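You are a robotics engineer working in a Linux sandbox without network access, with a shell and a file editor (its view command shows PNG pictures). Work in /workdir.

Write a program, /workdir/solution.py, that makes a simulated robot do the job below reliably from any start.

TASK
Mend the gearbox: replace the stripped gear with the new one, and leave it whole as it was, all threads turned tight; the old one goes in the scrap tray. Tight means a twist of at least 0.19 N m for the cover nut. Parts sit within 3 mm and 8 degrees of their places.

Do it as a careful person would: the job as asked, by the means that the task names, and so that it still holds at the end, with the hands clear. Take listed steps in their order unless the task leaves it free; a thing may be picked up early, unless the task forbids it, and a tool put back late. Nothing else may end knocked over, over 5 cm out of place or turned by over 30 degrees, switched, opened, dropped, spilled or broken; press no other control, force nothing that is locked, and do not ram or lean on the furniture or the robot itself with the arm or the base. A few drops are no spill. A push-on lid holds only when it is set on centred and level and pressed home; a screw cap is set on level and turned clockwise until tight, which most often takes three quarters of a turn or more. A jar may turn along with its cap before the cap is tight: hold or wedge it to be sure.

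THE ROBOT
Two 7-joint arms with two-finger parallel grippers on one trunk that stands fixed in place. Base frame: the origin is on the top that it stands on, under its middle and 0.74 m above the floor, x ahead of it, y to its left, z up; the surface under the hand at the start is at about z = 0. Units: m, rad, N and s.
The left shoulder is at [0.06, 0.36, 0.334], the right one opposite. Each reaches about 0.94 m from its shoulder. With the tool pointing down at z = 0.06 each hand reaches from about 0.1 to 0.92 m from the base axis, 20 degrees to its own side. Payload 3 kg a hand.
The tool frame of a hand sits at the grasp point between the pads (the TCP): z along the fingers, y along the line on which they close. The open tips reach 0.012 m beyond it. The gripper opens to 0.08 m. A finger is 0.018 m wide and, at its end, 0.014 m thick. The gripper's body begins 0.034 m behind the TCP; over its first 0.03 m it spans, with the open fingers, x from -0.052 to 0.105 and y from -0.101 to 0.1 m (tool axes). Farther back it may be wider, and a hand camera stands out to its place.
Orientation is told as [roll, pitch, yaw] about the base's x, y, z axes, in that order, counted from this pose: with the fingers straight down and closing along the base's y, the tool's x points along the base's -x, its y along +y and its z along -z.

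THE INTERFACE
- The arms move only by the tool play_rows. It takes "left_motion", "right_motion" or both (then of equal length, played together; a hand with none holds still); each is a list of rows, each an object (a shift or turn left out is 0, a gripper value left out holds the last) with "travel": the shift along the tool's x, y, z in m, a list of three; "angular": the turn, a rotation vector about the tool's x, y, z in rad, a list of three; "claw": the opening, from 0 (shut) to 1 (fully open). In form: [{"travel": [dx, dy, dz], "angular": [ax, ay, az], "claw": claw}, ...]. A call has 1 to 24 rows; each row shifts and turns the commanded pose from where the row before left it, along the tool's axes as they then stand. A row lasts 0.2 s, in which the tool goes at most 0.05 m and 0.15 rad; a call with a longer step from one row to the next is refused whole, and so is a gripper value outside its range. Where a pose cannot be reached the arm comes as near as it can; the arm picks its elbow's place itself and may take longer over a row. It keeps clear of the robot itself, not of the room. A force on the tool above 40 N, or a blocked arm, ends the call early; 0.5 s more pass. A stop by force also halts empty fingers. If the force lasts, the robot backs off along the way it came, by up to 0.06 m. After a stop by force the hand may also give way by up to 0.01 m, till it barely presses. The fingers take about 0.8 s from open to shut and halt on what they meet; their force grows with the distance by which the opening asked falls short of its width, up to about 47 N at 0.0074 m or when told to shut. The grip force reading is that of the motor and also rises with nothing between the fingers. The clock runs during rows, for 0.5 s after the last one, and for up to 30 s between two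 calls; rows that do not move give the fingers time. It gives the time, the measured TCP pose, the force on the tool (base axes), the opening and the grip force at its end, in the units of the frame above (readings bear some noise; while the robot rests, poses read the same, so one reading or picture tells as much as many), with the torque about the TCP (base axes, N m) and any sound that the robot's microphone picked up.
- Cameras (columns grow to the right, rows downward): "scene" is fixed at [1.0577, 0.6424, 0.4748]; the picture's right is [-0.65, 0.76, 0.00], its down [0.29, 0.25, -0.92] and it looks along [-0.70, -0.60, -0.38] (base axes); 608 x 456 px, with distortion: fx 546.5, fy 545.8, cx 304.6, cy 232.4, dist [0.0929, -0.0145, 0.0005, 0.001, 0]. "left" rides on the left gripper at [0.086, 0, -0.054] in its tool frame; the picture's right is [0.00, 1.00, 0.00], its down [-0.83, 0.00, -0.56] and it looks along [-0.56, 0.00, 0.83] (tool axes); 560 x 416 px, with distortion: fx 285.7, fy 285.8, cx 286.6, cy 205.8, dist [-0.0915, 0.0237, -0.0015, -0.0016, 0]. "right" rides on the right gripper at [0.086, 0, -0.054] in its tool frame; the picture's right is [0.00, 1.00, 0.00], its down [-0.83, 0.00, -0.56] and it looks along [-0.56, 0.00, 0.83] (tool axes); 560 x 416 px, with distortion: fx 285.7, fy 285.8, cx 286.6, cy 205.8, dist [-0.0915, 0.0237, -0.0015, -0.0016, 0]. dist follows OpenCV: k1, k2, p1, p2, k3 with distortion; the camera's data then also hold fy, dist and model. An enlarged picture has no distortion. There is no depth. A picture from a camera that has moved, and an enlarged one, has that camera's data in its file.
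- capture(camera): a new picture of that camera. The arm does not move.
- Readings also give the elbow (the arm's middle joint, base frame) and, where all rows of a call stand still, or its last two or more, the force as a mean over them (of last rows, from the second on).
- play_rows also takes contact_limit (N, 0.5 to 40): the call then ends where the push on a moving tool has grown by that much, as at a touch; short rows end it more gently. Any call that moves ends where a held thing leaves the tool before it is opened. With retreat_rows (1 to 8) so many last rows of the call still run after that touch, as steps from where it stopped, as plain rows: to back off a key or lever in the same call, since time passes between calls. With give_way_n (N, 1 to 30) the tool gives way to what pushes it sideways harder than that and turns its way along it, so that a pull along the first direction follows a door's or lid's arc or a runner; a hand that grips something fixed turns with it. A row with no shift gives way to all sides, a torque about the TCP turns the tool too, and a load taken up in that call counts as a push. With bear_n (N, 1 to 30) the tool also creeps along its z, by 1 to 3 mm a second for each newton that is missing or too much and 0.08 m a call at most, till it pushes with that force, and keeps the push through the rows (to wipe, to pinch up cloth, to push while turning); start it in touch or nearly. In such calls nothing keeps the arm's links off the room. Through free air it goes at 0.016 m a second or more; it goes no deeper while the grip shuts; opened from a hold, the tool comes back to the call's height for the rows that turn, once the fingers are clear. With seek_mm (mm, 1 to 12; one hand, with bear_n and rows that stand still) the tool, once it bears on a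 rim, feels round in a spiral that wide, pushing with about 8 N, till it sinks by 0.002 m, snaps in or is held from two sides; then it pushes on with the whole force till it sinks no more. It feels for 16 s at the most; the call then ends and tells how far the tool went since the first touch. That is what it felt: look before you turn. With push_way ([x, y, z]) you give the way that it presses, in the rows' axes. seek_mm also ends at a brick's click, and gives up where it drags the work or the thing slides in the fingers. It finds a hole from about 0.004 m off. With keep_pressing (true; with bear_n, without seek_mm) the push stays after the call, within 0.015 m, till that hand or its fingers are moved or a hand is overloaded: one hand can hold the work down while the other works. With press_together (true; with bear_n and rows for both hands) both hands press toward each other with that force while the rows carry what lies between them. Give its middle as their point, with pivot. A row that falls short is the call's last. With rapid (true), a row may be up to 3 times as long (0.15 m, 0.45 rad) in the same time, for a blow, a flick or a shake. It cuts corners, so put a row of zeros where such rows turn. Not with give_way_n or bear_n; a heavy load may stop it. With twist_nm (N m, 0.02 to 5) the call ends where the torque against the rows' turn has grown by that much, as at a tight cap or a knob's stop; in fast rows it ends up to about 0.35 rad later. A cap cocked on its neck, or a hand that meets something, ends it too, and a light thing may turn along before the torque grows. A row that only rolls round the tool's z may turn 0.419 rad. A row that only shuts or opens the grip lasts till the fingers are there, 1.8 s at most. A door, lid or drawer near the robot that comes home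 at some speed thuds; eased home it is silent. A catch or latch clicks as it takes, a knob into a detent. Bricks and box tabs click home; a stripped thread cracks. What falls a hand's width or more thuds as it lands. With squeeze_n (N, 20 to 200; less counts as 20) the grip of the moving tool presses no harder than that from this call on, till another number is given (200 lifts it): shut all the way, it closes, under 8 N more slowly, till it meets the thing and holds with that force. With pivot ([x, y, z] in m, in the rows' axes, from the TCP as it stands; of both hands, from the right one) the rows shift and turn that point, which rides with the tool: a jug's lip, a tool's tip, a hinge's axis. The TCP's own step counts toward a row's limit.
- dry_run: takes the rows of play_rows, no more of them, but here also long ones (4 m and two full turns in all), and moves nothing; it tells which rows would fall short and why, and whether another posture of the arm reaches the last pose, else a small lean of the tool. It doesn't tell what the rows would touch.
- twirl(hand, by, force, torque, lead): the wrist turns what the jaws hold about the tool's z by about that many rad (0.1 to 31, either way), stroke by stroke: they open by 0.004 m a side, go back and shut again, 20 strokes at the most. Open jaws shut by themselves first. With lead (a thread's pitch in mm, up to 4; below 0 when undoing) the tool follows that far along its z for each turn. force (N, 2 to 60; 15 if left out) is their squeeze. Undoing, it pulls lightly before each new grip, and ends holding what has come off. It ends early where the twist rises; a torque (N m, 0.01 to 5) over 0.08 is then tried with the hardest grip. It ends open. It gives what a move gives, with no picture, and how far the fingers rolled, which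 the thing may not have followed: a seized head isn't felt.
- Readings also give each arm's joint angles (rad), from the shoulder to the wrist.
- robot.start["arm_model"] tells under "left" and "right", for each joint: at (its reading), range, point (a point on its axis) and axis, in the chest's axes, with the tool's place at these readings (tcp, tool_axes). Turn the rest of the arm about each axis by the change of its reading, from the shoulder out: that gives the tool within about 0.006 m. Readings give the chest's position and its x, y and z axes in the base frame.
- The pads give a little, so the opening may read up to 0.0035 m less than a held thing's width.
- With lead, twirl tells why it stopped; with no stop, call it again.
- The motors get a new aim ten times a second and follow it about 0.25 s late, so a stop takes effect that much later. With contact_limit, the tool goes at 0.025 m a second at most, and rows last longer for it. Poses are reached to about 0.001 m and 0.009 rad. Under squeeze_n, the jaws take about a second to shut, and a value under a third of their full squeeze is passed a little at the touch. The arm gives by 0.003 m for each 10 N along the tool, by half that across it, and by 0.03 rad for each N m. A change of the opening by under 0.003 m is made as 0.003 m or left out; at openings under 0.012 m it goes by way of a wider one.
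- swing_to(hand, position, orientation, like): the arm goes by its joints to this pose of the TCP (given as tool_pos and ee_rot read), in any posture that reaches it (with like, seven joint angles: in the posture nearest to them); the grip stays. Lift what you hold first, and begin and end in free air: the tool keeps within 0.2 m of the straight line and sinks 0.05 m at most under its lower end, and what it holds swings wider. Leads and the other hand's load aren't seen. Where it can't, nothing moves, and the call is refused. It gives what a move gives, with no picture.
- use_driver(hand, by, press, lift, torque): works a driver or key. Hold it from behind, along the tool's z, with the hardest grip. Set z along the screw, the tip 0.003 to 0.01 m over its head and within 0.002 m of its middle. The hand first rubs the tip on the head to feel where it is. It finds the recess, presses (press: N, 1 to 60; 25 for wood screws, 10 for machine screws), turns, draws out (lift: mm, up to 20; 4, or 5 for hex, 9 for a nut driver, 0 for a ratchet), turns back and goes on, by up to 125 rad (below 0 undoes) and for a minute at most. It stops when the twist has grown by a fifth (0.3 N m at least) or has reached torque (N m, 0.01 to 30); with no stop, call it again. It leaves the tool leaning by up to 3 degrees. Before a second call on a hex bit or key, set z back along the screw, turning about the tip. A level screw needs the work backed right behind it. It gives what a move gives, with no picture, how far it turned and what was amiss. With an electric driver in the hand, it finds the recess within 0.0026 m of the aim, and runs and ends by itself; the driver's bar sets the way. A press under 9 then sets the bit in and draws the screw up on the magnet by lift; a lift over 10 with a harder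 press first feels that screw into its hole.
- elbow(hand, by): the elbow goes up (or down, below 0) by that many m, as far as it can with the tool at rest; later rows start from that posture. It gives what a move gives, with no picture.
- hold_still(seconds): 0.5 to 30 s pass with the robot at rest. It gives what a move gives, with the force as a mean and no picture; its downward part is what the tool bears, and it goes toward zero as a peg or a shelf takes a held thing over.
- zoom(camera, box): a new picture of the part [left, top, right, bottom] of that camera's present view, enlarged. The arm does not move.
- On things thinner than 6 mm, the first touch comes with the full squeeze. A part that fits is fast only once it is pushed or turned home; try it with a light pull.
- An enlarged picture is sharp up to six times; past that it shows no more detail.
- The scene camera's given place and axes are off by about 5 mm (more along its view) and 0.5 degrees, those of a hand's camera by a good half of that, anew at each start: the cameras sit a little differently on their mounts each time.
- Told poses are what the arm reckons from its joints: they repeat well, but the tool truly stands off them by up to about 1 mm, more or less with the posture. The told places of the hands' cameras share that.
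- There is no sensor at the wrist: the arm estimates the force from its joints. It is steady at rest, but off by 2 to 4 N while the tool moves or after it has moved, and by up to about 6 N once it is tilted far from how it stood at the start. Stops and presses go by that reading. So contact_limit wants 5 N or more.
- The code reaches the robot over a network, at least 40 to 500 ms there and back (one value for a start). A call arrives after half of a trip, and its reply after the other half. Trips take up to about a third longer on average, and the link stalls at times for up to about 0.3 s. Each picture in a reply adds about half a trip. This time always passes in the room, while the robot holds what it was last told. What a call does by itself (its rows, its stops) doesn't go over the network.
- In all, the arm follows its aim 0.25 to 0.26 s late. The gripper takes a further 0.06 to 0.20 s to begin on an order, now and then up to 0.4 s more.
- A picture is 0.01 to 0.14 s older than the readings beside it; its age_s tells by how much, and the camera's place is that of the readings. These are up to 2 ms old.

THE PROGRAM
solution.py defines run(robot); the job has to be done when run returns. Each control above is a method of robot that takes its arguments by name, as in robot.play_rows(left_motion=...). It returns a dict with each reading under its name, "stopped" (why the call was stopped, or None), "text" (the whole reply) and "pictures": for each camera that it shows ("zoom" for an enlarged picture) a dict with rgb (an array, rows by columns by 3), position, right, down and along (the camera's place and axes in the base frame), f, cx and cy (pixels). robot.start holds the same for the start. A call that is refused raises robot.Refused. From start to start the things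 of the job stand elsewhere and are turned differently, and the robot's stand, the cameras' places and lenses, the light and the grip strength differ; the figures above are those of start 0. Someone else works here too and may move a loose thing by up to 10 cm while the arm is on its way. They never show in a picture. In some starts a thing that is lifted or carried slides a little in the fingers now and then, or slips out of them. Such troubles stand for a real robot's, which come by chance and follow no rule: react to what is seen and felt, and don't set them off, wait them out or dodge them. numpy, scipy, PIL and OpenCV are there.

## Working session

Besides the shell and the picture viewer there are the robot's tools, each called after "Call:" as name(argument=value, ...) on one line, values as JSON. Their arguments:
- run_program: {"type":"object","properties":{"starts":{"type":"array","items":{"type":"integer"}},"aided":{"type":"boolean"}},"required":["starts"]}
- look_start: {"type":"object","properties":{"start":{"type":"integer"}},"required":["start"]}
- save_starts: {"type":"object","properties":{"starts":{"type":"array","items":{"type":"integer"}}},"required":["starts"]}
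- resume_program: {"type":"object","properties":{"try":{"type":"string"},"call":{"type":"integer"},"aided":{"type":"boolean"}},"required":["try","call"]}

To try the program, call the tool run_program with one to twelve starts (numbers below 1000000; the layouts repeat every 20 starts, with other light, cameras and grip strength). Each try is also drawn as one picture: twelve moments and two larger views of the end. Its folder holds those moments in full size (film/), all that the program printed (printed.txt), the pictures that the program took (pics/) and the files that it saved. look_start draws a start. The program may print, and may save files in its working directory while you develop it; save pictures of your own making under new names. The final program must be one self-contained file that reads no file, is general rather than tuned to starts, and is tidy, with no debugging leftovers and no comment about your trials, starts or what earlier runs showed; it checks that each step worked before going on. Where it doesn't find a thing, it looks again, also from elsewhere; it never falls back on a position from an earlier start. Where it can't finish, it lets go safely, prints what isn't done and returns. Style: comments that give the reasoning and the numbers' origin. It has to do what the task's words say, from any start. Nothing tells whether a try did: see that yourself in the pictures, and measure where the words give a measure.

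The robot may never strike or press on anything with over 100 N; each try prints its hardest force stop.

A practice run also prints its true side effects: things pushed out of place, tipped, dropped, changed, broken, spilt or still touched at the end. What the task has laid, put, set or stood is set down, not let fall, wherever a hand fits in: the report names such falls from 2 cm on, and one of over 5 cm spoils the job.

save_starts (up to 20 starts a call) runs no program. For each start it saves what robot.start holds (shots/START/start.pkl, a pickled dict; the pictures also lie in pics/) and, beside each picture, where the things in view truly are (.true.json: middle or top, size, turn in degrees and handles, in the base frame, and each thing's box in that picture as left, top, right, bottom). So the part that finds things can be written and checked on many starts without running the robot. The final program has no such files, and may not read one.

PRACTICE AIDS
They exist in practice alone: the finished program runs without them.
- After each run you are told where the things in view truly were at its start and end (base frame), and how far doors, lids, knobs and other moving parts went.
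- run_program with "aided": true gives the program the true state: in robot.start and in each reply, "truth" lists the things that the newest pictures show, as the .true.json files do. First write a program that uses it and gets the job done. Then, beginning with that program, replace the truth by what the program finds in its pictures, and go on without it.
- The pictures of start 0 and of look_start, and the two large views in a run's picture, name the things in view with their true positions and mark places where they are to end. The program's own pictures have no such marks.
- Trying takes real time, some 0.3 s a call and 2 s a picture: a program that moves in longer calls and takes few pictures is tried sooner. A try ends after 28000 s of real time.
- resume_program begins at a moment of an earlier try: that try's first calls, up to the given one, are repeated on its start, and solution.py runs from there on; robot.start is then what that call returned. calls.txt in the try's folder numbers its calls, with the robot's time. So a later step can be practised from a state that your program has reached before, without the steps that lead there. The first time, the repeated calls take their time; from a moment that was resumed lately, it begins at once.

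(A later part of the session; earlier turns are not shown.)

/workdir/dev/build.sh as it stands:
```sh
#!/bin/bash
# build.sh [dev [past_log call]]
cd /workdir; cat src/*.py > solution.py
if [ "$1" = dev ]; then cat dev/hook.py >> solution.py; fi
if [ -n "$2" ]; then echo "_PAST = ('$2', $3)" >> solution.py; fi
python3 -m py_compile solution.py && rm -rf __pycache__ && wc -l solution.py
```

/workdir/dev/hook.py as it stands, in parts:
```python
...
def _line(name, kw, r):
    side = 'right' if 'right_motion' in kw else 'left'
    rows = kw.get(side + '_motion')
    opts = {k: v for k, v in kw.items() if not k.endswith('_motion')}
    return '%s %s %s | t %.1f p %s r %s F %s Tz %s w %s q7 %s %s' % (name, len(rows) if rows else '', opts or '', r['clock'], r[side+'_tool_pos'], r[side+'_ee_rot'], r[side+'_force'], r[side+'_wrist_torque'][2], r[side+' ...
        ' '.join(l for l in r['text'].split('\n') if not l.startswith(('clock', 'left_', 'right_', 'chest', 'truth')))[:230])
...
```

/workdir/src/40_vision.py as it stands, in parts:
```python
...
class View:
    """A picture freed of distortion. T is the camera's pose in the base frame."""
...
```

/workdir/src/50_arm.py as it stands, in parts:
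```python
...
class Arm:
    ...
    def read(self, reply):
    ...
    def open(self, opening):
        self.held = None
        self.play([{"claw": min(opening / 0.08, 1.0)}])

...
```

```bash
cd /workdir; cat src/50_arm.py
```

```text
# --------------------------------------------------------------------------------------
# The arms
# --------------------------------------------------------------------------------------

class Trouble(Exception):
    """The job can't go on."""


class Slipped(Exception):
    """The part has left the fingers."""


# From the arm's model: the left shoulder, and the last joint's range (-3.65 to 2.08) less 0.2.
SHOULDER = np.array([0.06, 0.36, 0.334])
WRIST_LOW, WRIST_HIGH = -3.45, 1.88
CARRY = 0.165           # TCP height at which the longest held part clears the studs by 2 cm
SQUEEZE = 40            # N; holds every part, and all of them are rigid
TOUCH = 6               # N; just over what the force reading drifts by in a move
SLOW, CREEP = 0.02, 2 * MM      # steps of a row; at CREEP the late stop adds only some 8 N to a touch


def facing(T):
    """The bearing of a tool pose from the left shoulder."""
    return math.atan2(T[1, 3] - SHOULDER[1], T[0, 3] - SHOULDER[0])


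def tool_down(p, yaw):
    return pose(p, about_z(yaw) @ TOOL_DOWN)


def with_wrist(p, angle):
    """The tool straight down at p, with the last joint at that angle."""
    return tool_down(p, facing(pose(p)) + angle)


def wrist_angle(T):
    """What the last joint reads with the tool at T, pointing more or less down."""
    middle = (WRIST_LOW + WRIST_HIGH) / 2
    yaw = heading(pose(R=shortest_turn(T[:3, 2], -UP) @ T[:3, :3] @ TOOL_DOWN))
    return middle + wrap(yaw - facing(T) - middle)


def in_reach(T):
    """The wrist lies 0.207 m behind the TCP and 0.088 m off the tool's axis; the elbow's
    range lets it be 0.20 to 0.72 m from the shoulder."""
    out = T[:3, 3] - 0.207 * T[:3, 2] - SHOULDER
    return 0.22 < np.linalg.norm(out - 0.088 * unit(out - out @ T[:3, 2] * T[:3, 2])) < 0.705


def eased(T):
    """T, leant towards or away from the shoulder by as little as brings it into reach."""
    across = about_z(facing(T))[:, 1]
    for degrees in sorted(range(-36, 37, 2), key=abs):
        leant = pose(T[:3, 3], spin(across * math.radians(degrees)) @ T[:3, :3])
        if in_reach(leant):
            return leant
    raise Trouble("a place is out of the arm's reach")


def clearance(T, opening, points):
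    """The least distance from the hand at T to these points. The hand is taken as boxes in mm:
    fingertip, knuckle, body and what lies behind it, alike on both sides of y."""
    w = opening / MM / 2
    low = np.array([(-10, w - 2, -10), (-12, w, -34), (-52, -101, -64), (-70, -105, -250)]) * MM
    high = np.array([(10, w + 17, 12), (12, w + 42, -10), (105, 101, -34), (115, 105, -64)]) * MM
    q = carry(inverse(T), points)
    q[:, 1] = np.abs(q[:, 1])
    gaps = np.linalg.norm(np.maximum(np.maximum(low[:, None] - q, q - high[:, None]), 0), axis=2)
    corners = np.array([(x, y, h[2]) for l, h in zip(low, high) for x in (l[0], h[0]) for y in (-h[1], h[1])])
    heights = carry(T, corners)[:, 2]
    # The fingertips may come down close to the board, where a part is low.
    return min(gaps.min(), heights[4:].min() - BOARD, heights[:4].min() - TABLE + 6 * MM)


class Arm:
    """One arm with its gripper and camera. at is the measured pose of the TCP, aim the commanded one."""

    def __init__(self, robot, side):
        self.robot, self.side = robot, side
        self.held, self.in_hand = None, None        # the part in the fingers, and its pose in the tool frame
        self.mount, self.cast = MOUNT, np.ones(3)
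        self.lens = robot.start["pictures"][side]
        self.read(robot.start)
        self.aim = self.at

    def read(self, reply):
        readings = {name: reply[f"{self.side}_{name}"] for name in
                    ("tool_pos", "ee_rot", "wrist_torque", "gripper_width", "joint angles")}
        self.at = pose(readings["tool_pos"], Rotation.from_euler("xyz", readings["ee_rot"]).as_matrix() @ TOOL_DOWN)
        self.twist = readings["wrist_torque"][2]
        self.opening, self.wrist = readings["gripper_width"], readings["joint angles"][6]
        if self.held:
            self.held.T = self.at @ self.in_hand

    def play(self, rows, **options):
        """Plays the rows. Returns whether they were stopped."""
        stopped = False
        while rows and not stopped:
            reply = self.robot.play_rows(**{f"{self.side}_motion": rows[:24]}, **options)
            self.read(reply)
            rows, stopped = rows[24:], bool(reply["stopped"])
        if stopped:
            # The next rows count from where the tool got to. Fingers that have lost a part shut meanwhile.
            self.read(self.robot.play_rows(**{f"{self.side}_motion": [{}] * 3}))
            self.aim = self.at
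        if self.held and self.opening < 5 * MM:
            self.held = None
            raise Slipped
        return stopped

    def rows_to(self, goal, step):
        """Rows from the aim to the goal, which becomes the aim. The wrist turns the way that its range allows."""
        start, self.aim = self.aim, goal
        swing = turn_vector(shortest_turn(start[:3, 2], goal[:3, 2]))
        roll = heading(inverse(pose(R=spin(swing) @ start[:3, :3])) @ goal)
        expected = wrist_angle(start) + facing(start) - wrist_angle(goal) - facing(goal)
        roll = expected + wrap(roll - expected)
        shift = goal[:3, 3] - start[:3, 3]
        count = max(1, math.ceil(np.linalg.norm(shift) / step), math.ceil(math.hypot(*swing, roll) / 0.14))
        way = [pose(start[:3, 3] + s * shift, spin(s * swing) @ start[:3, :3] @ about_z(s * roll))
               for s in np.linspace(0, 1, count + 1)]
        steps = [inverse(a) @ b for a, b in zip(way, way[1:])]
        return [{"travel": s[:3, 3].tolist(), "angular": turn_vector(s[:3, :3]).tolist()} for s in steps]

    def go(self, *goals, step=0.035, opening=None):
        """Moves through free air by way of the goals, and checks that the tool has arrived."""
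        for _ in range(3):
            # Still rows keep the corners square, and let the arm settle before its pose is read.
            rows = [row for goal in goals for row in self.rows_to(goal, step) + [{}]] + [{}]
            if opening is not None:
                rows[0]["claw"] = min(opening / 0.08, 1.0)
            if self.play(rows):
                raise Trouble("the arm has met something on its way")
            self.aim, off = self.at, inverse(self.at) @ goals[-1]
            if np.linalg.norm(off[:3, 3]) < 2 * MM and np.linalg.norm(turn_vector(off[:3, :3])) < 0.03:
                return
            goals = goals[-1:]
        raise Trouble("the arm can't get to a place")

    def travel(self, goal, opening=None):
        """Goes up, across above everything on the bench, and down to the goal."""
        if np.linalg.norm((goal - self.aim)[:2, 3]) < 0.015 and abs(wrist_angle(goal) - wrist_angle(self.aim)) < 0.3:
            return self.go(goal, opening=opening)
        over = [eased(shifted(T, UP * (CARRY - T[2, 3]))) for T in (self.aim, goal) if T[2, 3] < CARRY - 3 * MM]
        self.go(*over, goal, opening=opening)

    def feel(self, goal, step=CREEP, limit=TOUCH):
        """Moves towards the goal till the tool touches something. Returns whether it did."""
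        return self.play(self.rows_to(goal, step) + [{}], contact_limit=limit)

    def roll(self, angle, sink, rate, **options):
        """Turns the tool about its own axis at rate (rad a row) while it advances by sink."""
        count = math.ceil(abs(angle) / rate)
        self.aim = self.aim @ pose([0, 0, sink], about_z(angle))
        return self.play([{"travel": [0, 0, sink / count], "angular": [0, 0, angle / count]}] * count, **options)

    def shut(self, squeeze=SQUEEZE):
        self.play([{"claw": 0.0}], squeeze_n=squeeze)

    def open(self, opening):
        self.held = None
        self.play([{"claw": min(opening / 0.08, 1.0)}])

    def hold(self, part):
        self.held, self.in_hand = part, inverse(self.at) @ part.T

    def steady_twist(self):
        """The torque about the vertical, as a mean over two seconds."""
        self.read(self.robot.hold_still(seconds=2))
        return self.twist

    def look(self, points=None):
        """A view from the hand's camera, enlarged round these points if there are any."""
        size, box = np.array(self.lens["rgb"].shape[1::-1]), None
        if points is not None:
            q = carry(inverse(self.at @ self.mount), points)
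            ray = (q[:, :2] / np.maximum(q[:, 2:], 0.02)).clip(-1.2, 1.2)
            ray *= 1 + self.lens["dist"][0] * (ray ** 2).sum(1, keepdims=True)
            px = (ray * self.lens["f"] + [self.lens["cx"], self.lens["cy"]]).clip(0, size)
            share = max(1.15 * (np.ptp(px, axis=0) / size).max(), 1 / 6)     # past six times there is no more detail
            corner = ((px.min(0) + px.max(0) - share * size) / 2).clip(0, size * (1 - share))
            box = np.r_[corner, corner + share * size].astype(int).tolist() if share < 0.9 else None
        reply = self.robot.zoom(camera=self.side, box=box) if box else self.robot.capture(camera=self.side)
        self.read(reply)
        view = View(reply["pictures"]["zoom" if box else self.side])
        # The picture's axes give the tool's turn more finely than the readings do.
        view.tool = pose(self.at[:3, 3], view.tool[:3, :3])
        view.T, view.cast = view.tool @ self.mount, self.cast
        view.masks = [Body(hand_shape(self.opening), view.tool @ HAND_AXES)]
        return view
```

```bash
cd /workdir; cat src/60_job.py
```

```text
# --------------------------------------------------------------------------------------
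# The job
# --------------------------------------------------------------------------------------

SEEN = 0.52             # a match above this is the part itself (see match)
HOVER = 0.045           # this far over a grip, the part is in the middle of the hand's picture
PITCH = 1 * MM          # of the studs' thread; a nut runs six turns on it
STROKE = math.radians(300)      # the last joint's range allows this much at a time
TIGHT = 0.32            # N m: well over the 0.19 asked, and under the 0.55 at which the pads slip
# The left hand keeps to its side of this line, behind which the leaflet stands.
FENCE = np.array([(x, -0.14, z) for x in np.arange(0.1, 1.0, 0.01) for z in np.arange(0, 0.3, 0.02)])
# Hand poses (x, y, yaw) from which the bench is seen from all sides.
LOOKOUTS = [(0.47, 0.12, 0.0), (0.5, 0.12, -math.pi), (0.62, 0.2, -1.6), (0.65, 0.04, 1.2), (0.76, 0.15, -math.pi)]


def meshing(seat, teeth, pinion):
    """The seat's pose, turned so that a wheel on it has a gap where the pinion has a tooth."""
    line = math.atan2(*(pinion - seat)[1::-1, 3])
    phase = (heading(pinion) - line - math.pi) * PINION_TEETH
    return pose(seat[:3, 3], about_z(line + (math.pi - phase) / teeth))


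def around(point, radius):
    return point + radius * np.vstack([np.eye(3), -np.eye(3)])


class Job:
    def __init__(self, robot):
        self.robot, self.arm = robot, Arm(robot, "left")
        self.frame, self.tray, self.cover, self.output = frame(), tray(), cover(), output_gear()
        self.old, self.new = middle_gear("stripped gear", BROWN), middle_gear("new gear", GREY)
        self.nuts = [nut("first nut"), nut("second nut")]
        self.seats = {self.cover: COVER_SEAT, self.output: OUTPUT_SEAT, self.old: MIDDLE_SEAT,
                      self.new: MIDDLE_SEAT, **dict(zip(self.nuts, NUT_SEATS))}
        self.fitted = set(self.seats) - {self.new}      # the parts that are in the gearbox
        self.pinions = {}                               # for a gear: the pinion that it must mesh with, in the frame
        self.side_view = None
        self.bare = None                                # per BENCH cell: how far the board is bare round it

    def others(self, part):
        return [p for p in (self.frame, self.tray, *self.seats) if p is not part and p.T is not None]

    # ---- Looking ---------------------------------------------------------------------

    def look_out(self, near=None):
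        """Wide views: first from above a given place, then from all round."""
        if near is not None:
            back = 0.04 * about_z(facing(pose(near)))[:, 0]
            self.arm.travel(eased(with_wrist([near[0] - back[0], max(near[1] - back[1], -0.02), 0.26], 0)), 0.08)
            yield self.arm.look()
        for x, y, yaw in LOOKOUTS:
            self.arm.travel(eased(tool_down([x, y, 0.3], yaw)), 0.08)
            yield self.arm.look()

    def search(self, part, views, floors=(BOARD / 2,)):
        """Finds a part in the first of the wide views that shows it."""
        others = self.others(part)
        for wide in views:
            for floor in floors:
                for spot in colour_spots(wide, part, floor + part.middle[2], others, 3):
                    close = self.arm.look(around(spot, 1.6 * part.radius))
                    score, T = find(close, part, spot, floor, others)
                    if score > SEEN + 0.05:
                        part.T = T
                        return
        raise Trouble(f"the {part.name} is nowhere to be seen")

    def see(self, part, freedom=FREE, view=None):
        """Measures a part near where it is thought to be. Returns whether it is there."""
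        view = view or self.arm.look(carry(part.T, part.corners + 4 * MM * np.sign(part.corners - part.middle)))
        score, T = refine([view], part, part.T, freedom, 2.5 * MM, self.others(part))
        if score > SEEN:
            part.T = T
        return score > SEEN

    def see_held(self):
        """Measures how the part sits in the fingers now. Returns whether that could be seen."""
        part = self.arm.held
        view = self.arm.look(around(part.centre(), part.radius + 5 * MM))
        # If it has slid, it has most likely slid down.
        for slid in (0, 4, 8):
            score, T = refine([view], part, shifted(part.T, -slid * MM * UP), FREE, 2 * MM, [])
            if score > SEEN:
                part.T = T
                self.arm.hold(part)
                return True
        return False

    def see_frame(self):
        """Measures the frame, which stands loose and creeps under small pushes."""
        view = self.arm.look(carry(self.frame.T, self.frame.corners))
        others = self.others(self.frame)
        score, T = refine([view], self.frame, self.frame.T, FLAT, 2.5 * MM, others)
        if score < SEEN:
            return None
        # One view is vague along its line of sight; the one from the side makes up for that while it holds.
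        if self.side_view and np.linalg.norm((T - self.frame.T)[:3, 3]) < 0.7 * MM:
            body = Body(FRAME, T)
            fit([view, self.side_view], body, FLAT, 1 * MM, others)
            T = body.T
        self.place_frame(T)
        return view

    def place_frame(self, T):
        for part in self.fitted:
            part.T = T @ (self.seats[part] if part.T is None else inverse(self.frame.T) @ part.T)
        self.frame.T = T

    def find_gearbox(self, views):
        """Finds the frame with all that is in it. Returns the view that showed it."""
        box = gearbox([(part, self.seats[part]) for part in self.fitted])
        for view in views:
            for spot in colour_spots(view, box, BOARD + box.middle[2], [], 2):
                score, T = find(view, box, spot, BOARD, [])
                if score > SEEN:
                    # Its two ends are much alike, so the other way round gets a fair try too.
                    turned_round = refine([view], box, T @ pose(R=about_z(math.pi)), FREE, 2 * MM, [])
                    T = max((score, T), turned_round, key=lambda found: found[0])[1]
                    self.place_frame(pose([*T[:2, 3], BOARD], about_z(heading(T))))
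                    self.side_view = None
                    return view
        raise Trouble("the gearbox is nowhere to be seen")

    def survey(self):
        """Finds the things, and the camera's true place on the hand."""
        right = Arm(self.robot, "right")
        right.go(shifted(right.aim, UP * (0.45 - right.aim[2, 3])), tool_down([0.45, -0.3, 0.45], 0), step=0.045)
        wide = self.find_gearbox(self.look_out())
        self.calibrate()
        self.search(self.new, self.look_out())
        self.search(self.tray, self.look_out(), [BOARD])
        self.map_board()

    def calibrate(self):
        """Turns the camera round the gearbox with the last joint alone: whatever then seems
        to move is the mount's error. It also learns grey from the cover."""
        box = gearbox([(part, self.seats[part]) for part in self.fitted])
        for _ in range(2):
            box.T, views, poses = self.frame.T, [], []
            for angle in np.linspace(WRIST_HIGH - 0.3, WRIST_LOW + 0.3, 4):
                self.arm.travel(with_wrist([*box.T[:2, 3], 0.2], angle), 0.08)
                views.append(self.arm.look(carry(box.T, box.corners)))
                sketch = Body(box.sketch, box.T)
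                coarse = views[-1].shrunk(1 / (1.5 * MM * views[-1].scale(box.centre())))
                slide(coarse, edge_ways(coarse), sketch, 14 * MM, [])
                fit([coarse], sketch, FREE, 5 * MM)
                poses.append(refine(views[-1:], box, sketch.T, FREE, 2.5 * MM, [], shakes=6)[1])
            self.arm.mount = calibrate(views, poses, box)
            score, T = max((refine(views, box, box.T @ pose(R=about_z(a)), FLAT, 1 * MM, [], shakes=0)
                            for a in (0, math.pi)), key=lambda found: found[0])
            self.place_frame(T)
            if score > SEEN:
                plate = carry(T, [(x * MM, y * MM, 90 * MM) for x in (-55, -45, 30, 40, 50) for y in (-12, 0, 12)])
                grey = np.median([v.rgb[int(row), int(column)] for v in views
                                  for column, row in v.pixel(plate[v.shows(plate)])], axis=0)
                self.arm.cast = grey / grey.mean()
                return
            self.arm.mount = MOUNT
            self.find_gearbox(self.look_out())
        raise Trouble("the pictures of the gearbox don't agree")

    def map_board(self):
        """Notes where the board is bare: coloured as round the gearbox, and without edges."""
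        ring = carry(self.frame.T, np.c_[along_outline(slab(230, 130, 20) * MM, 5 * MM)[0]] @ np.eye(3)[:2])
        bare = np.zeros(BENCH.shape[:2], bool)
        for view in itertools.islice(self.look_out(), 2):
            others, colours = self.others(None), view.colours()
            column, row = view.pixel(ring[view.shows(ring, others)]).astype(int).T
            board = np.median(colours[row, column], axis=0)
            smooth = np.linalg.norm(edge_ways(view), axis=2) < 0.4
            bare |= on_bench(view, (likeness(colours, board / board.sum()) > 0.5) & smooth, BOARD, others) > 0.9
        self.bare = cv2.distanceTransform(bare.astype(np.uint8), cv2.DIST_L2, 5) * CELL

    def inspect(self):
        """Looks into the gearbox from the side, and measures the frame."""
        for _ in range(3):
            sides = [tool_down([*self.frame.T[:2, 3], CARRY], heading(self.frame.T) + a) for a in (-1.57, 1.57)]
            self.arm.travel(min(sides, key=lambda T: abs(wrist_angle(T) + 0.8)), 0.06)
            self.side_view = None
            self.side_view = self.see_frame()
            if self.side_view:
                return
            self.find_gearbox(self.look_out(self.frame.centre()))
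        raise Trouble("the frame can't be measured")

    # ---- Choosing poses --------------------------------------------------------------

    def room(self, T, opening, part):
        """The hand's clearance at T from everything but the part."""
        return clearance(T, opening, np.vstack([FENCE] + [carry(p.T, p.corners) for p in self.others(part)]))

    def handiest(self, tools, opening, part):
        """Of these tool poses, one in reach and with room that leans and turns the hand least; or None."""
        best = (math.inf, None)
        for T in tools:
            wrist, tilt = wrist_angle(T), math.pi - lean(T)
            cost = 0.1 * abs(wrist - wrist_angle(self.arm.aim)) + 3 * tilt
            if cost < best[0] and WRIST_LOW <= wrist <= WRIST_HIGH and in_reach(T) and in_reach(shifted(T, HOVER * UP)):
                room = self.room(T, opening, part)
                cost += max(0, 1 - room / (15 * MM)) * 3
                if room > 3 * MM and cost < best[0]:
                    best = cost, T
        return best[1]

    def grasp_for(self, part):
        """The tool pose at which to take a part that stands more or less upright."""
        if part in self.nuts and part in self.fitted:
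            return with_wrist(carry(part.T, part.grip), WRIST_LOW + 0.03)
        # Small measured leans are the measurement's own error.
        T = part.T if lean(part.T) > 0.06 else pose(part.T[:3, 3], about_z(heading(part.T)))
        yaws = np.linspace(0, 2 * math.pi, 24 if part.teeth else 2, endpoint=False)
        # A hand that leans about the line of its pads dips a fingertip's corner, 9 mm from that line.
        tools = [T @ pose(part.grip + 9 * MM * abs(math.sin(dip)) * UP, about_z(yaw) @ TOOL_DOWN @ spin([0, dip, 0]))
                 for dip in np.radians([0, -10, 10, -20, 20, -30, 30]) for yaw in yaws]
        grasp = self.handiest(tools, part.width + 16 * MM, part)
        if grasp is None:
            raise Trouble(f"there is no room for the hand at the {part.name}")
        return grasp

    def parking(self):
        """The tool pose that stands the held part on bare board, near the gearbox but out of the way."""
        part, spots = self.arm.held, BENCH[::3, ::3][self.bare[::3, ::3] > 0.03]
        upright = shortest_turn(part.T[:3, 2], UP) @ part.T[:3, :3]
        taken = np.vstack([carry(p.T, p.corners)[:, :2] for p in self.others(part)])
        for spot in sorted(spots, key=lambda s: np.linalg.norm(s - self.frame.T[:2, 3])):
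            tools = []
            for turn in np.radians(np.arange(0, 360, 30)):
                T = pose([*spot, BOARD], about_z(turn) @ upright)
                outline = carry(T, part.corners[::3])[:, :2]
                cells = np.round((outline - BENCH[0, 0]) / CELL).astype(int).clip(0, np.array(self.bare.shape) - 1)
                if self.bare[cells[:, 0], cells[:, 1]].min() > 0.015 and cdist(outline, taken).min() > 0.04:
                    tools.append(T @ inverse(self.arm.in_hand))
            tool = self.handiest([T for T in tools if self.room(T, 0.04, part) > 0.016], 0.04, part)
            if tool is not None:
                return tool
        raise Trouble(f"there is no free place for the {part.name}")

    # ---- Taking and putting down -----------------------------------------------------

    def approach(self, part):
        """Brings the open hand over the part, wherever that is by now. Returns the grasp."""
        for _ in range(6):
            hover = shifted(self.grasp_for(part), HOVER * UP)
            self.arm.travel(hover, part.width + 16 * MM)
            if self.see(part, LEVEL if part in self.fitted else FREE):
                grasp = self.grasp_for(part)
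                if np.linalg.norm((grasp - hover)[:2, 3]) < 0.01 and np.abs((grasp - hover)[:3, :3]).max() < 0.3:
                    return grasp
            elif part in self.fitted:
                self.find_gearbox(self.look_out(self.frame.centre()))
            else:
                self.search(part, self.look_out(part.centre()))
        raise Trouble(f"the {part.name} can't be measured")

    def take(self, part):
        """Grips the part and lifts it clear."""
        for _ in range(4):
            grasp = self.approach(part)
            self.arm.go(shifted(grasp, 0.025 * UP))
            self.arm.feel(grasp, 4 * MM, 2 * TOUCH)
            if self.arm.at[2, 3] - grasp[2, 3] < 3 * MM:
                self.arm.shut()
                if abs(self.arm.opening - part.width) < 3.5 * MM:
                    break
                self.arm.open(part.width + 16 * MM)
            self.arm.go(shifted(self.arm.aim, HOVER * UP), step=SLOW)
        else:
            raise Trouble(f"the {part.name} can't be gripped")
        if part in self.nuts and part in self.fitted:
            self.unscrew(part)
        self.arm.hold(part)
        # A part in the gearbox comes straight up till its foot is over the studs' tips.
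        rise = BOARD + 107 * MM - part.T[2, 3] if part in self.fitted else 0.02
        self.fitted.discard(part)
        clear = shifted(self.arm.aim, rise * UP)
        for _ in range(3):
            if not self.arm.feel(clear, 4 * MM, 2 * TOUCH):
                return
            self.arm.feel(shifted(self.arm.aim, -3 * MM * UP))
        raise Trouble(f"the {part.name} is stuck")

    def unscrew(self, part):
        """Turns the gripped nut off its stud, and ends holding it."""
        for stroke in range(14):
            self.arm.roll(-STROKE, -PITCH * STROKE / (2 * math.pi), 0.4)
            # Eight strokes are more than the thread's six turns. A nut that is free follows a light pull.
            if stroke >= 7:
                low = self.arm.aim
                self.arm.feel(shifted(low, 3 * MM * UP), 1 * MM)
                if self.arm.at[2, 3] - low[2, 3] > 2.3 * MM:
                    part.T = self.arm.at @ pose(R=TOOL_DOWN) @ pose(-part.grip)
                    return
                self.arm.play(self.arm.rows_to(low, CREEP))
            self.arm.open(part.width + 9 * MM)
            self.arm.roll(STROKE, 0, 0.4)
            self.arm.shut()
        raise Trouble(f"the {part.name} doesn't come off")

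    def set_down(self, tool):
        """Lowers the held part till it touches what lies under it at that tool pose, and lets go."""
        part = self.arm.held
        self.arm.go(shifted(tool, 7 * MM * UP), step=SLOW)
        # The mat is 11 mm below the board, should the part have missed that.
        if not self.arm.feel(shifted(tool, -16 * MM * UP)):
            raise Trouble(f"the {part.name} finds nothing to stand on")
        self.let_go()

    def let_go(self):
        part = self.arm.held
        self.arm.open(self.arm.opening + 16 * MM)
        self.arm.go(eased(shifted(self.arm.aim, HOVER * UP)), step=SLOW)
        return part

    def park(self):
        """Stands the held part on the board."""
        part, tool = self.arm.held, self.parking()
        self.arm.travel(shifted(tool, HOVER * UP))
        self.see_held()
        self.set_down(shifted(tool, UP * (BOARD - carry(tool @ self.arm.in_hand, part.corners)[:, 2].min())))
        if not self.see(part):
            self.search(part, self.look_out(part.centre()))
        return True

    def scrap(self):
        """Stands the held part in the tray."""
        part = self.arm.held
        for _ in range(4):
            spot = self.tray.T[:3, 3] + 0.01 * about_z(facing(self.tray.T))[:, 0]       # a little easier to reach
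            self.arm.travel(eased(with_wrist([*spot[:2], 0.12], 0)))
            was = self.tray.T
            if not self.see(self.tray, FLAT):
                self.search(self.tray, self.look_out(self.tray.centre()), [BOARD])
            elif np.linalg.norm((self.tray.T - was)[:2, 3]) < 0.005:
                break
        self.see_held()
        floor = BOARD + 4 * MM
        tool = eased(with_wrist([*spot[:2], floor + part.grip[2]], 0))
        self.set_down(shifted(tool, UP * (floor - carry(tool @ self.arm.in_hand, part.corners)[:, 2].min())))
        return self.in_tray(part)

    def in_tray(self, part):
        if not self.see(part):
            self.search(part, self.look_out(part.centre()))
        return (np.abs(carry(inverse(self.tray.T), part.centre())) < [0.05, 0.04, 0.035]).all()

    # ---- Putting together ------------------------------------------------------------

    def seat_tool(self, part):
        """The tool pose that puts the held part on its seat."""
        seat = self.frame.T @ self.seats[part]
        if part in self.nuts:
            return with_wrist(carry(seat, part.grip), WRIST_HIGH - 0.03)
        if part in self.pinions:
            seat = meshing(seat, part.teeth, self.frame.T @ self.pinions[part])
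        turns = np.linspace(0, 2 * math.pi, part.teeth or 1, endpoint=False)
        return self.handiest([seat @ pose(R=about_z(a)) @ inverse(self.arm.in_hand) for a in turns],
                             part.width + 16 * MM, part)

    def sits_true(self, part):
        """Whether the held part hangs as it was gripped, near enough to be fitted."""
        in_hand = self.arm.in_hand
        off = carry(in_hand, part.grip)
        return lean(in_hand) > math.pi - 0.07 and abs(off[2]) < 5 * MM and (part not in self.nuts or math.hypot(*off[:2]) < MM)

    def over_seat(self, part):
        """Brings the held part to 6 mm over the studs' height, in line with its seat. Returns the tool
        pose on the seat, or None if the part must be gripped afresh."""
        for _ in range(3):
            tool = self.see_held() and self.sits_true(part) and self.seat_tool(part)
            if tool is None or tool is False:
                return None
            hover = shifted(tool, UP * (CARRY - tool[2, 3]))
            if np.linalg.norm((hover - self.arm.at)[:3, 3]) > 0.01 or np.abs((hover - self.arm.at)[:3, :3]).max() > 0.3:
                self.arm.travel(hover)
            elif self.see_frame():
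                tool = self.seat_tool(part)
                self.arm.go(shifted(tool, UP * (107 * MM - self.seats[part][2, 3])), step=SLOW)
                return tool
            else:
                self.find_gearbox(self.look_out(self.frame.centre()))
        return None

    def fit_in(self):
        """Lowers the held gear or cover onto its seat."""
        part = self.arm.held
        tool = self.over_seat(part)
        if tool is None:
            return not self.park()
        above = self.arm.aim
        # Should tooth land on tooth, the gear is turned by quarters of a tooth.
        for quarter in (0, 0, 1, -1, 2) if part.teeth else (0, 0):
            turned = pose(tool[:3, 3], about_z(quarter * math.pi / 2 / (part.teeth or 1)) @ tool[:3, :3])
            self.arm.go(shifted(turned, UP * (min(self.arm.aim[2, 3] + 3 * MM, above[2, 3]) - tool[2, 3])), step=SLOW)
            self.arm.feel(shifted(turned, -4 * MM * UP))
            short = self.arm.at[2, 3] - tool[2, 3]
            if short < 1.5 * MM:
                self.let_go()
                self.fitted.add(part)
                return self.is_seated(part)
        self.arm.feel(above, 4 * MM, 2 * TOUCH)
        return False

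    def is_seated(self, part):
        self.inspect()
        if not self.see(part, LEVEL):
            return False
        off = inverse(self.frame.T @ self.seats[part]) @ part.T
        return np.linalg.norm(off[:3, 3]) < 1.5 * MM and (part.teeth > 0 or abs(heading(off)) < 0.05)

    def see_pinion(self, gear, shape, T):
        """Notes how the pinion at T stands, with which the gear will have to mesh."""
        view = self.arm.look(around(carry(T, [0, 0, shape[0].z1]), 0.018))
        others = [Body([prism for prism in p.shape if prism.rims], p.T) for p in self.others(None)]
        self.pinions[gear] = inverse(self.frame.T) @ tooth_phase([view], shape, T, others)[1]

    def screw_on(self):
        """Sets the held nut on its stud and turns it tight."""
        part = self.arm.held
        tool = self.over_seat(part)
        if tool is None:
            return not self.park()
        # The nut slips 4 mm over the stud's point, and rests on the thread 6 mm above its seat.
        above = self.arm.aim
        self.arm.feel(tool, 1 * MM)
        if (part.T - self.frame.T @ self.seats[part])[2, 3] > 8 * MM:
            self.arm.go(above, step=SLOW)
            return False
        self.fitted.add(part)
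        advance = PITCH * STROKE / (2 * math.pi)
        for stroke in range(12):
            # The nut can't reach its seat in the first six strokes. After them it turns slowly, since the stop comes late.
            if stroke < 6:
                self.arm.roll(STROKE, advance + (0.5 * MM if stroke == 0 else 0), 0.4)
            elif self.arm.roll(STROKE, advance, 0.08, twist_nm=0.2) and self.tighten(part):
                self.arm.go(shifted(self.arm.aim, HOVER * UP), step=SLOW)
                part.T = self.frame.T @ self.seats[part]
                return self.is_seated(part)
            self.arm.open(part.width + 9 * MM)
            self.arm.roll(self.arm.wrist - WRIST_HIGH, 0, 0.4)
            self.arm.shut(200 if stroke >= 5 else SQUEEZE)
        raise Trouble(f"the {part.name} doesn't come tight")

    def tighten(self, part):
        """Turns the gripped nut on in small steps. Returns whether it then took the twist of TIGHT.
        The torque reading has a drifting zero, so the twist is what it drops by when the fingers open."""
        for extra in (0.1, 0.2, 0.3):
            self.arm.roll(extra, 0, 0.05)
            loaded = self.arm.steady_twist()
            self.arm.open(part.width + 9 * MM)
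            twist = abs(loaded - self.arm.steady_twist())
            if twist > TIGHT:
                return True
            if self.arm.wrist < WRIST_LOW + 0.15:
                break
            self.arm.shut(200)
        return False

    # ---- The steps -------------------------------------------------------------------

    def bring(self, part, put):
        """Takes the part and puts it away with put, which tells whether that worked."""
        for _ in range(6):
            try:
                if self.arm.held is None:
                    self.take(part)
                if put():
                    return
            except Slipped:
                print(f"The {part.name} has slipped out of the fingers.")
                self.search(part, self.look_out(part.centre()))
        raise Trouble(f"the {part.name} won't go to its place")

    def fit_new_gear(self):
        self.inspect()
        self.see_pinion(self.new, MOTOR_PINION, self.frame.T @ pose([MOTOR_SHAFT * MM, 0, 0]))
        self.bring(self.new, self.fit_in)

    def fit_output_gear(self):
        self.see_pinion(self.output, MIDDLE_PINION, self.new.T)
        self.bring(self.output, self.fit_in)

    def steps(self):
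        return [("find the things", self.survey),
                *[(f"take the {n.name} off", lambda n=n: self.bring(n, self.park)) for n in self.nuts],
                ("take the cover off", lambda: self.bring(self.cover, self.park)),
                ("take the output gear out", lambda: self.bring(self.output, self.park)),
                ("put the stripped gear in the tray", lambda: self.bring(self.old, self.scrap)),
                ("fit the new gear", self.fit_new_gear),
                ("fit the output gear", self.fit_output_gear),
                ("fit the cover", lambda: self.bring(self.cover, self.fit_in)),
                *[(f"screw the {n.name} tight", lambda n=n: self.bring(n, self.screw_on)) for n in self.nuts]]

    def withdraw(self):
        """Puts down whatever is still held, and takes the hand clear."""
        with contextlib.suppress(Trouble, Slipped, self.robot.Refused):
            if self.arm.held:
                self.park()
        with contextlib.suppress(Trouble, Slipped, self.robot.Refused):
            if not self.arm.held:
                self.arm.open(self.arm.opening + 10 * MM)
            self.arm.go(eased(shifted(self.arm.aim, UP * (0.28 - self.arm.aim[2, 3]))))


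def run(robot):
    job = Job(robot)
    steps = job.steps()
    for done, (name, step) in enumerate(steps):
        try:
            step()
        except (Trouble, robot.Refused) as why:
            print(f"Stopped, because {why}. Not done: {'; '.join(name for name, _ in steps[done:])}.")
            break
        print(f"Done: {name}.")
    job.withdraw()
```

```bash
cd /workdir; python3 - <<'E'
import re
p='dev/hook.py'; s=open(p).read()
s=s.replace("""    return '%s %s %s | t %.1f""","""    if 'clock' not in r: return '%s %s' % (name, opts)
    return '%s %s %s | t %.1f""")
open(p,'w').write(s)
p='src/50_arm.py'; s=open(p).read()
s=s.replace("""        self.read(reply)
        view = View(reply["pictures"]""","""        view = View(reply["pictures"]""")
open(p,'w').write(s)
E
dev/build.sh dev; ls runs; cat runs/009_start0/printed.txt | tail -20; cat runs/009_start0/log.txt
```

```text
1379 solution.py
002_start0
003_start0
004_start0
005_start0
006_start0
007_start0
008_start0
009_start0
    step()
    ~~~~^^
  File "solution.py", line 931, in survey
    wide = self.find_gearbox(self.look_out())
  File "solution.py", line 915, in find_gearbox
    for view in views:
                ^^^^^
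  File "solution.py", line 856, in look_out
    yield self.arm.look()
          ~~~~~~~~~~~~~^^
  File "solution.py", line 794, in look
    reply = self.robot.zoom(camera=self.side, box=box) if box else self.robot.capture(camera=self.side)
                                                                   ~~~~~~~~~~~~~~~~~~^^^^^^^^^^^^^^^^^^
  File "solution.py", line 1353, in call
    s.t.write('%d [%s] %s\n' % (s.n, '>'.join(f.name for f in _tb.extract_stack()[:-1] if f.name in vars(Job))[-40:], _line(name, kw, r)))
                                                                                                                      ~~~~~^^^^^^^^^^^^^
  File "solution.py", line 1327, in _line
    return '%s %s %s | t %.1f p %s r %s F %s Tz %s w %s q7 %s %s' % (name, len(rows) if rows else '', opts or '', r['clock'], r[side+'_tool_pos'], r[side+'_ee_rot'], r[side+'_force'], r[side+'_wrist_torque'][2], r[side+'_gripper_width'], r[side+'_joint angles'][6],
                                                                                                                  ~^^^^^^^^^
KeyError: 'clock'
1 [survey] play_rows 14  | t 3.4 p [0.4495, -0.2998, 0.4501] r [0.0, 0.0, 0.0] F [2.1, -0.2, -0.6] Tz -0.05 w 0.08 q7 0.183 right joints allow a turn about the tool's z of: [2.967, -4.887]
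2 [survey>find_gearbox>look_out] play_rows 8  | t 5.7 p [0.4697, 0.1197, 0.3002] r [0.0, 0.0, 0.002] F [1.1, 0.3, 1.3] Tz 0.22 w 0.08 q7 0.483 left joints allow a turn about the tool's z of: [4.189, -1.571]
```

Call:
run_program(starts=[0], aided=true)

```text
start 0: the program ran to its end; ended at 301 s after 131 calls; force stops 0; side effects: gearbox cover is still touched; picture: runs/010_start0/film.png
truly, at the start (base frame, m): new gear middle [0.621, 0.221, 0.017], turned -67.0 degrees; output gear middle [0.563, 0.113, 0.083], turned -180.0 degrees; gearbox cover middle [0.59, 0.113, 0.106], turned -180.0 degrees; cover nut middle [0.664, 0.113, 0.114], turned -180.0 degrees; cover nut middle [0.516, 0.113, 0.114], turned -180.0 degrees; stripped gear middle [0.599, 0.111, 0.078], turned -180.0 degrees; scrap tray top [0.16, 0.125, 0.015], turned -180.0 degrees; gearbox leaflet middle [0.459, -0.274, 0.133], turned 179.0 degrees; gearbox frame middle [0.59, 0.113, 0.062], turned -180.0 degrees; gearbox kit board middle [0.45, 0.03, 0.011], turned -180.0 degrees; duster middle [0.939, 0.107, 0.017], its own corners [[0.971, 0.078, 0.001], [0.849, 0.043, 0.004], [0.849, 0.072, 0.001], [0.983, 0.212, 0.002]], 33% lying open
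truly, at the end (base frame, m): new gear middle [0.621, 0.221, 0.017], turned -67.0 degrees; output gear middle [0.563, 0.112, 0.083], turned -180.0 degrees; gearbox cover middle [0.59, 0.112, 0.269], turned -178.0 degrees; cover nut middle [0.455, -0.039, 0.023], turned -119.0 degrees; cover nut middle [0.421, 0.061, 0.023], turned 3.0 degrees; stripped gear middle [0.6, 0.11, 0.078], turned -180.0 degrees; scrap tray top [0.16, 0.125, 0.015], turned -180.0 degrees; gearbox frame middle [0.59, 0.112, 0.062], turned -180.0 degrees; gearbox kit board middle [0.45, 0.03, 0.011], turned -180.0 degrees; gearbox leaflet middle [0.459, -0.274, 0.133], turned 179.0 degrees; duster middle [0.939, 0.107, 0.017], its own corners [[0.971, 0.078, 0.001], [0.849, 0.043, 0.004], [0.849, 0.072, 0.001], [0.983, 0.212, 0.002]], 33% lying open
Done: find the things.
Done: take the first nut off.
Done: take the second nut off.
Stopped, because there is no free place for the cover. Not done: take the cover off; take the output gear out; put the stripped gear in the tray; fit the new gear; fit the output gear; fit the cover; screw the first nut tight; screw the second nut tight.
calls 131 cpu 35
```

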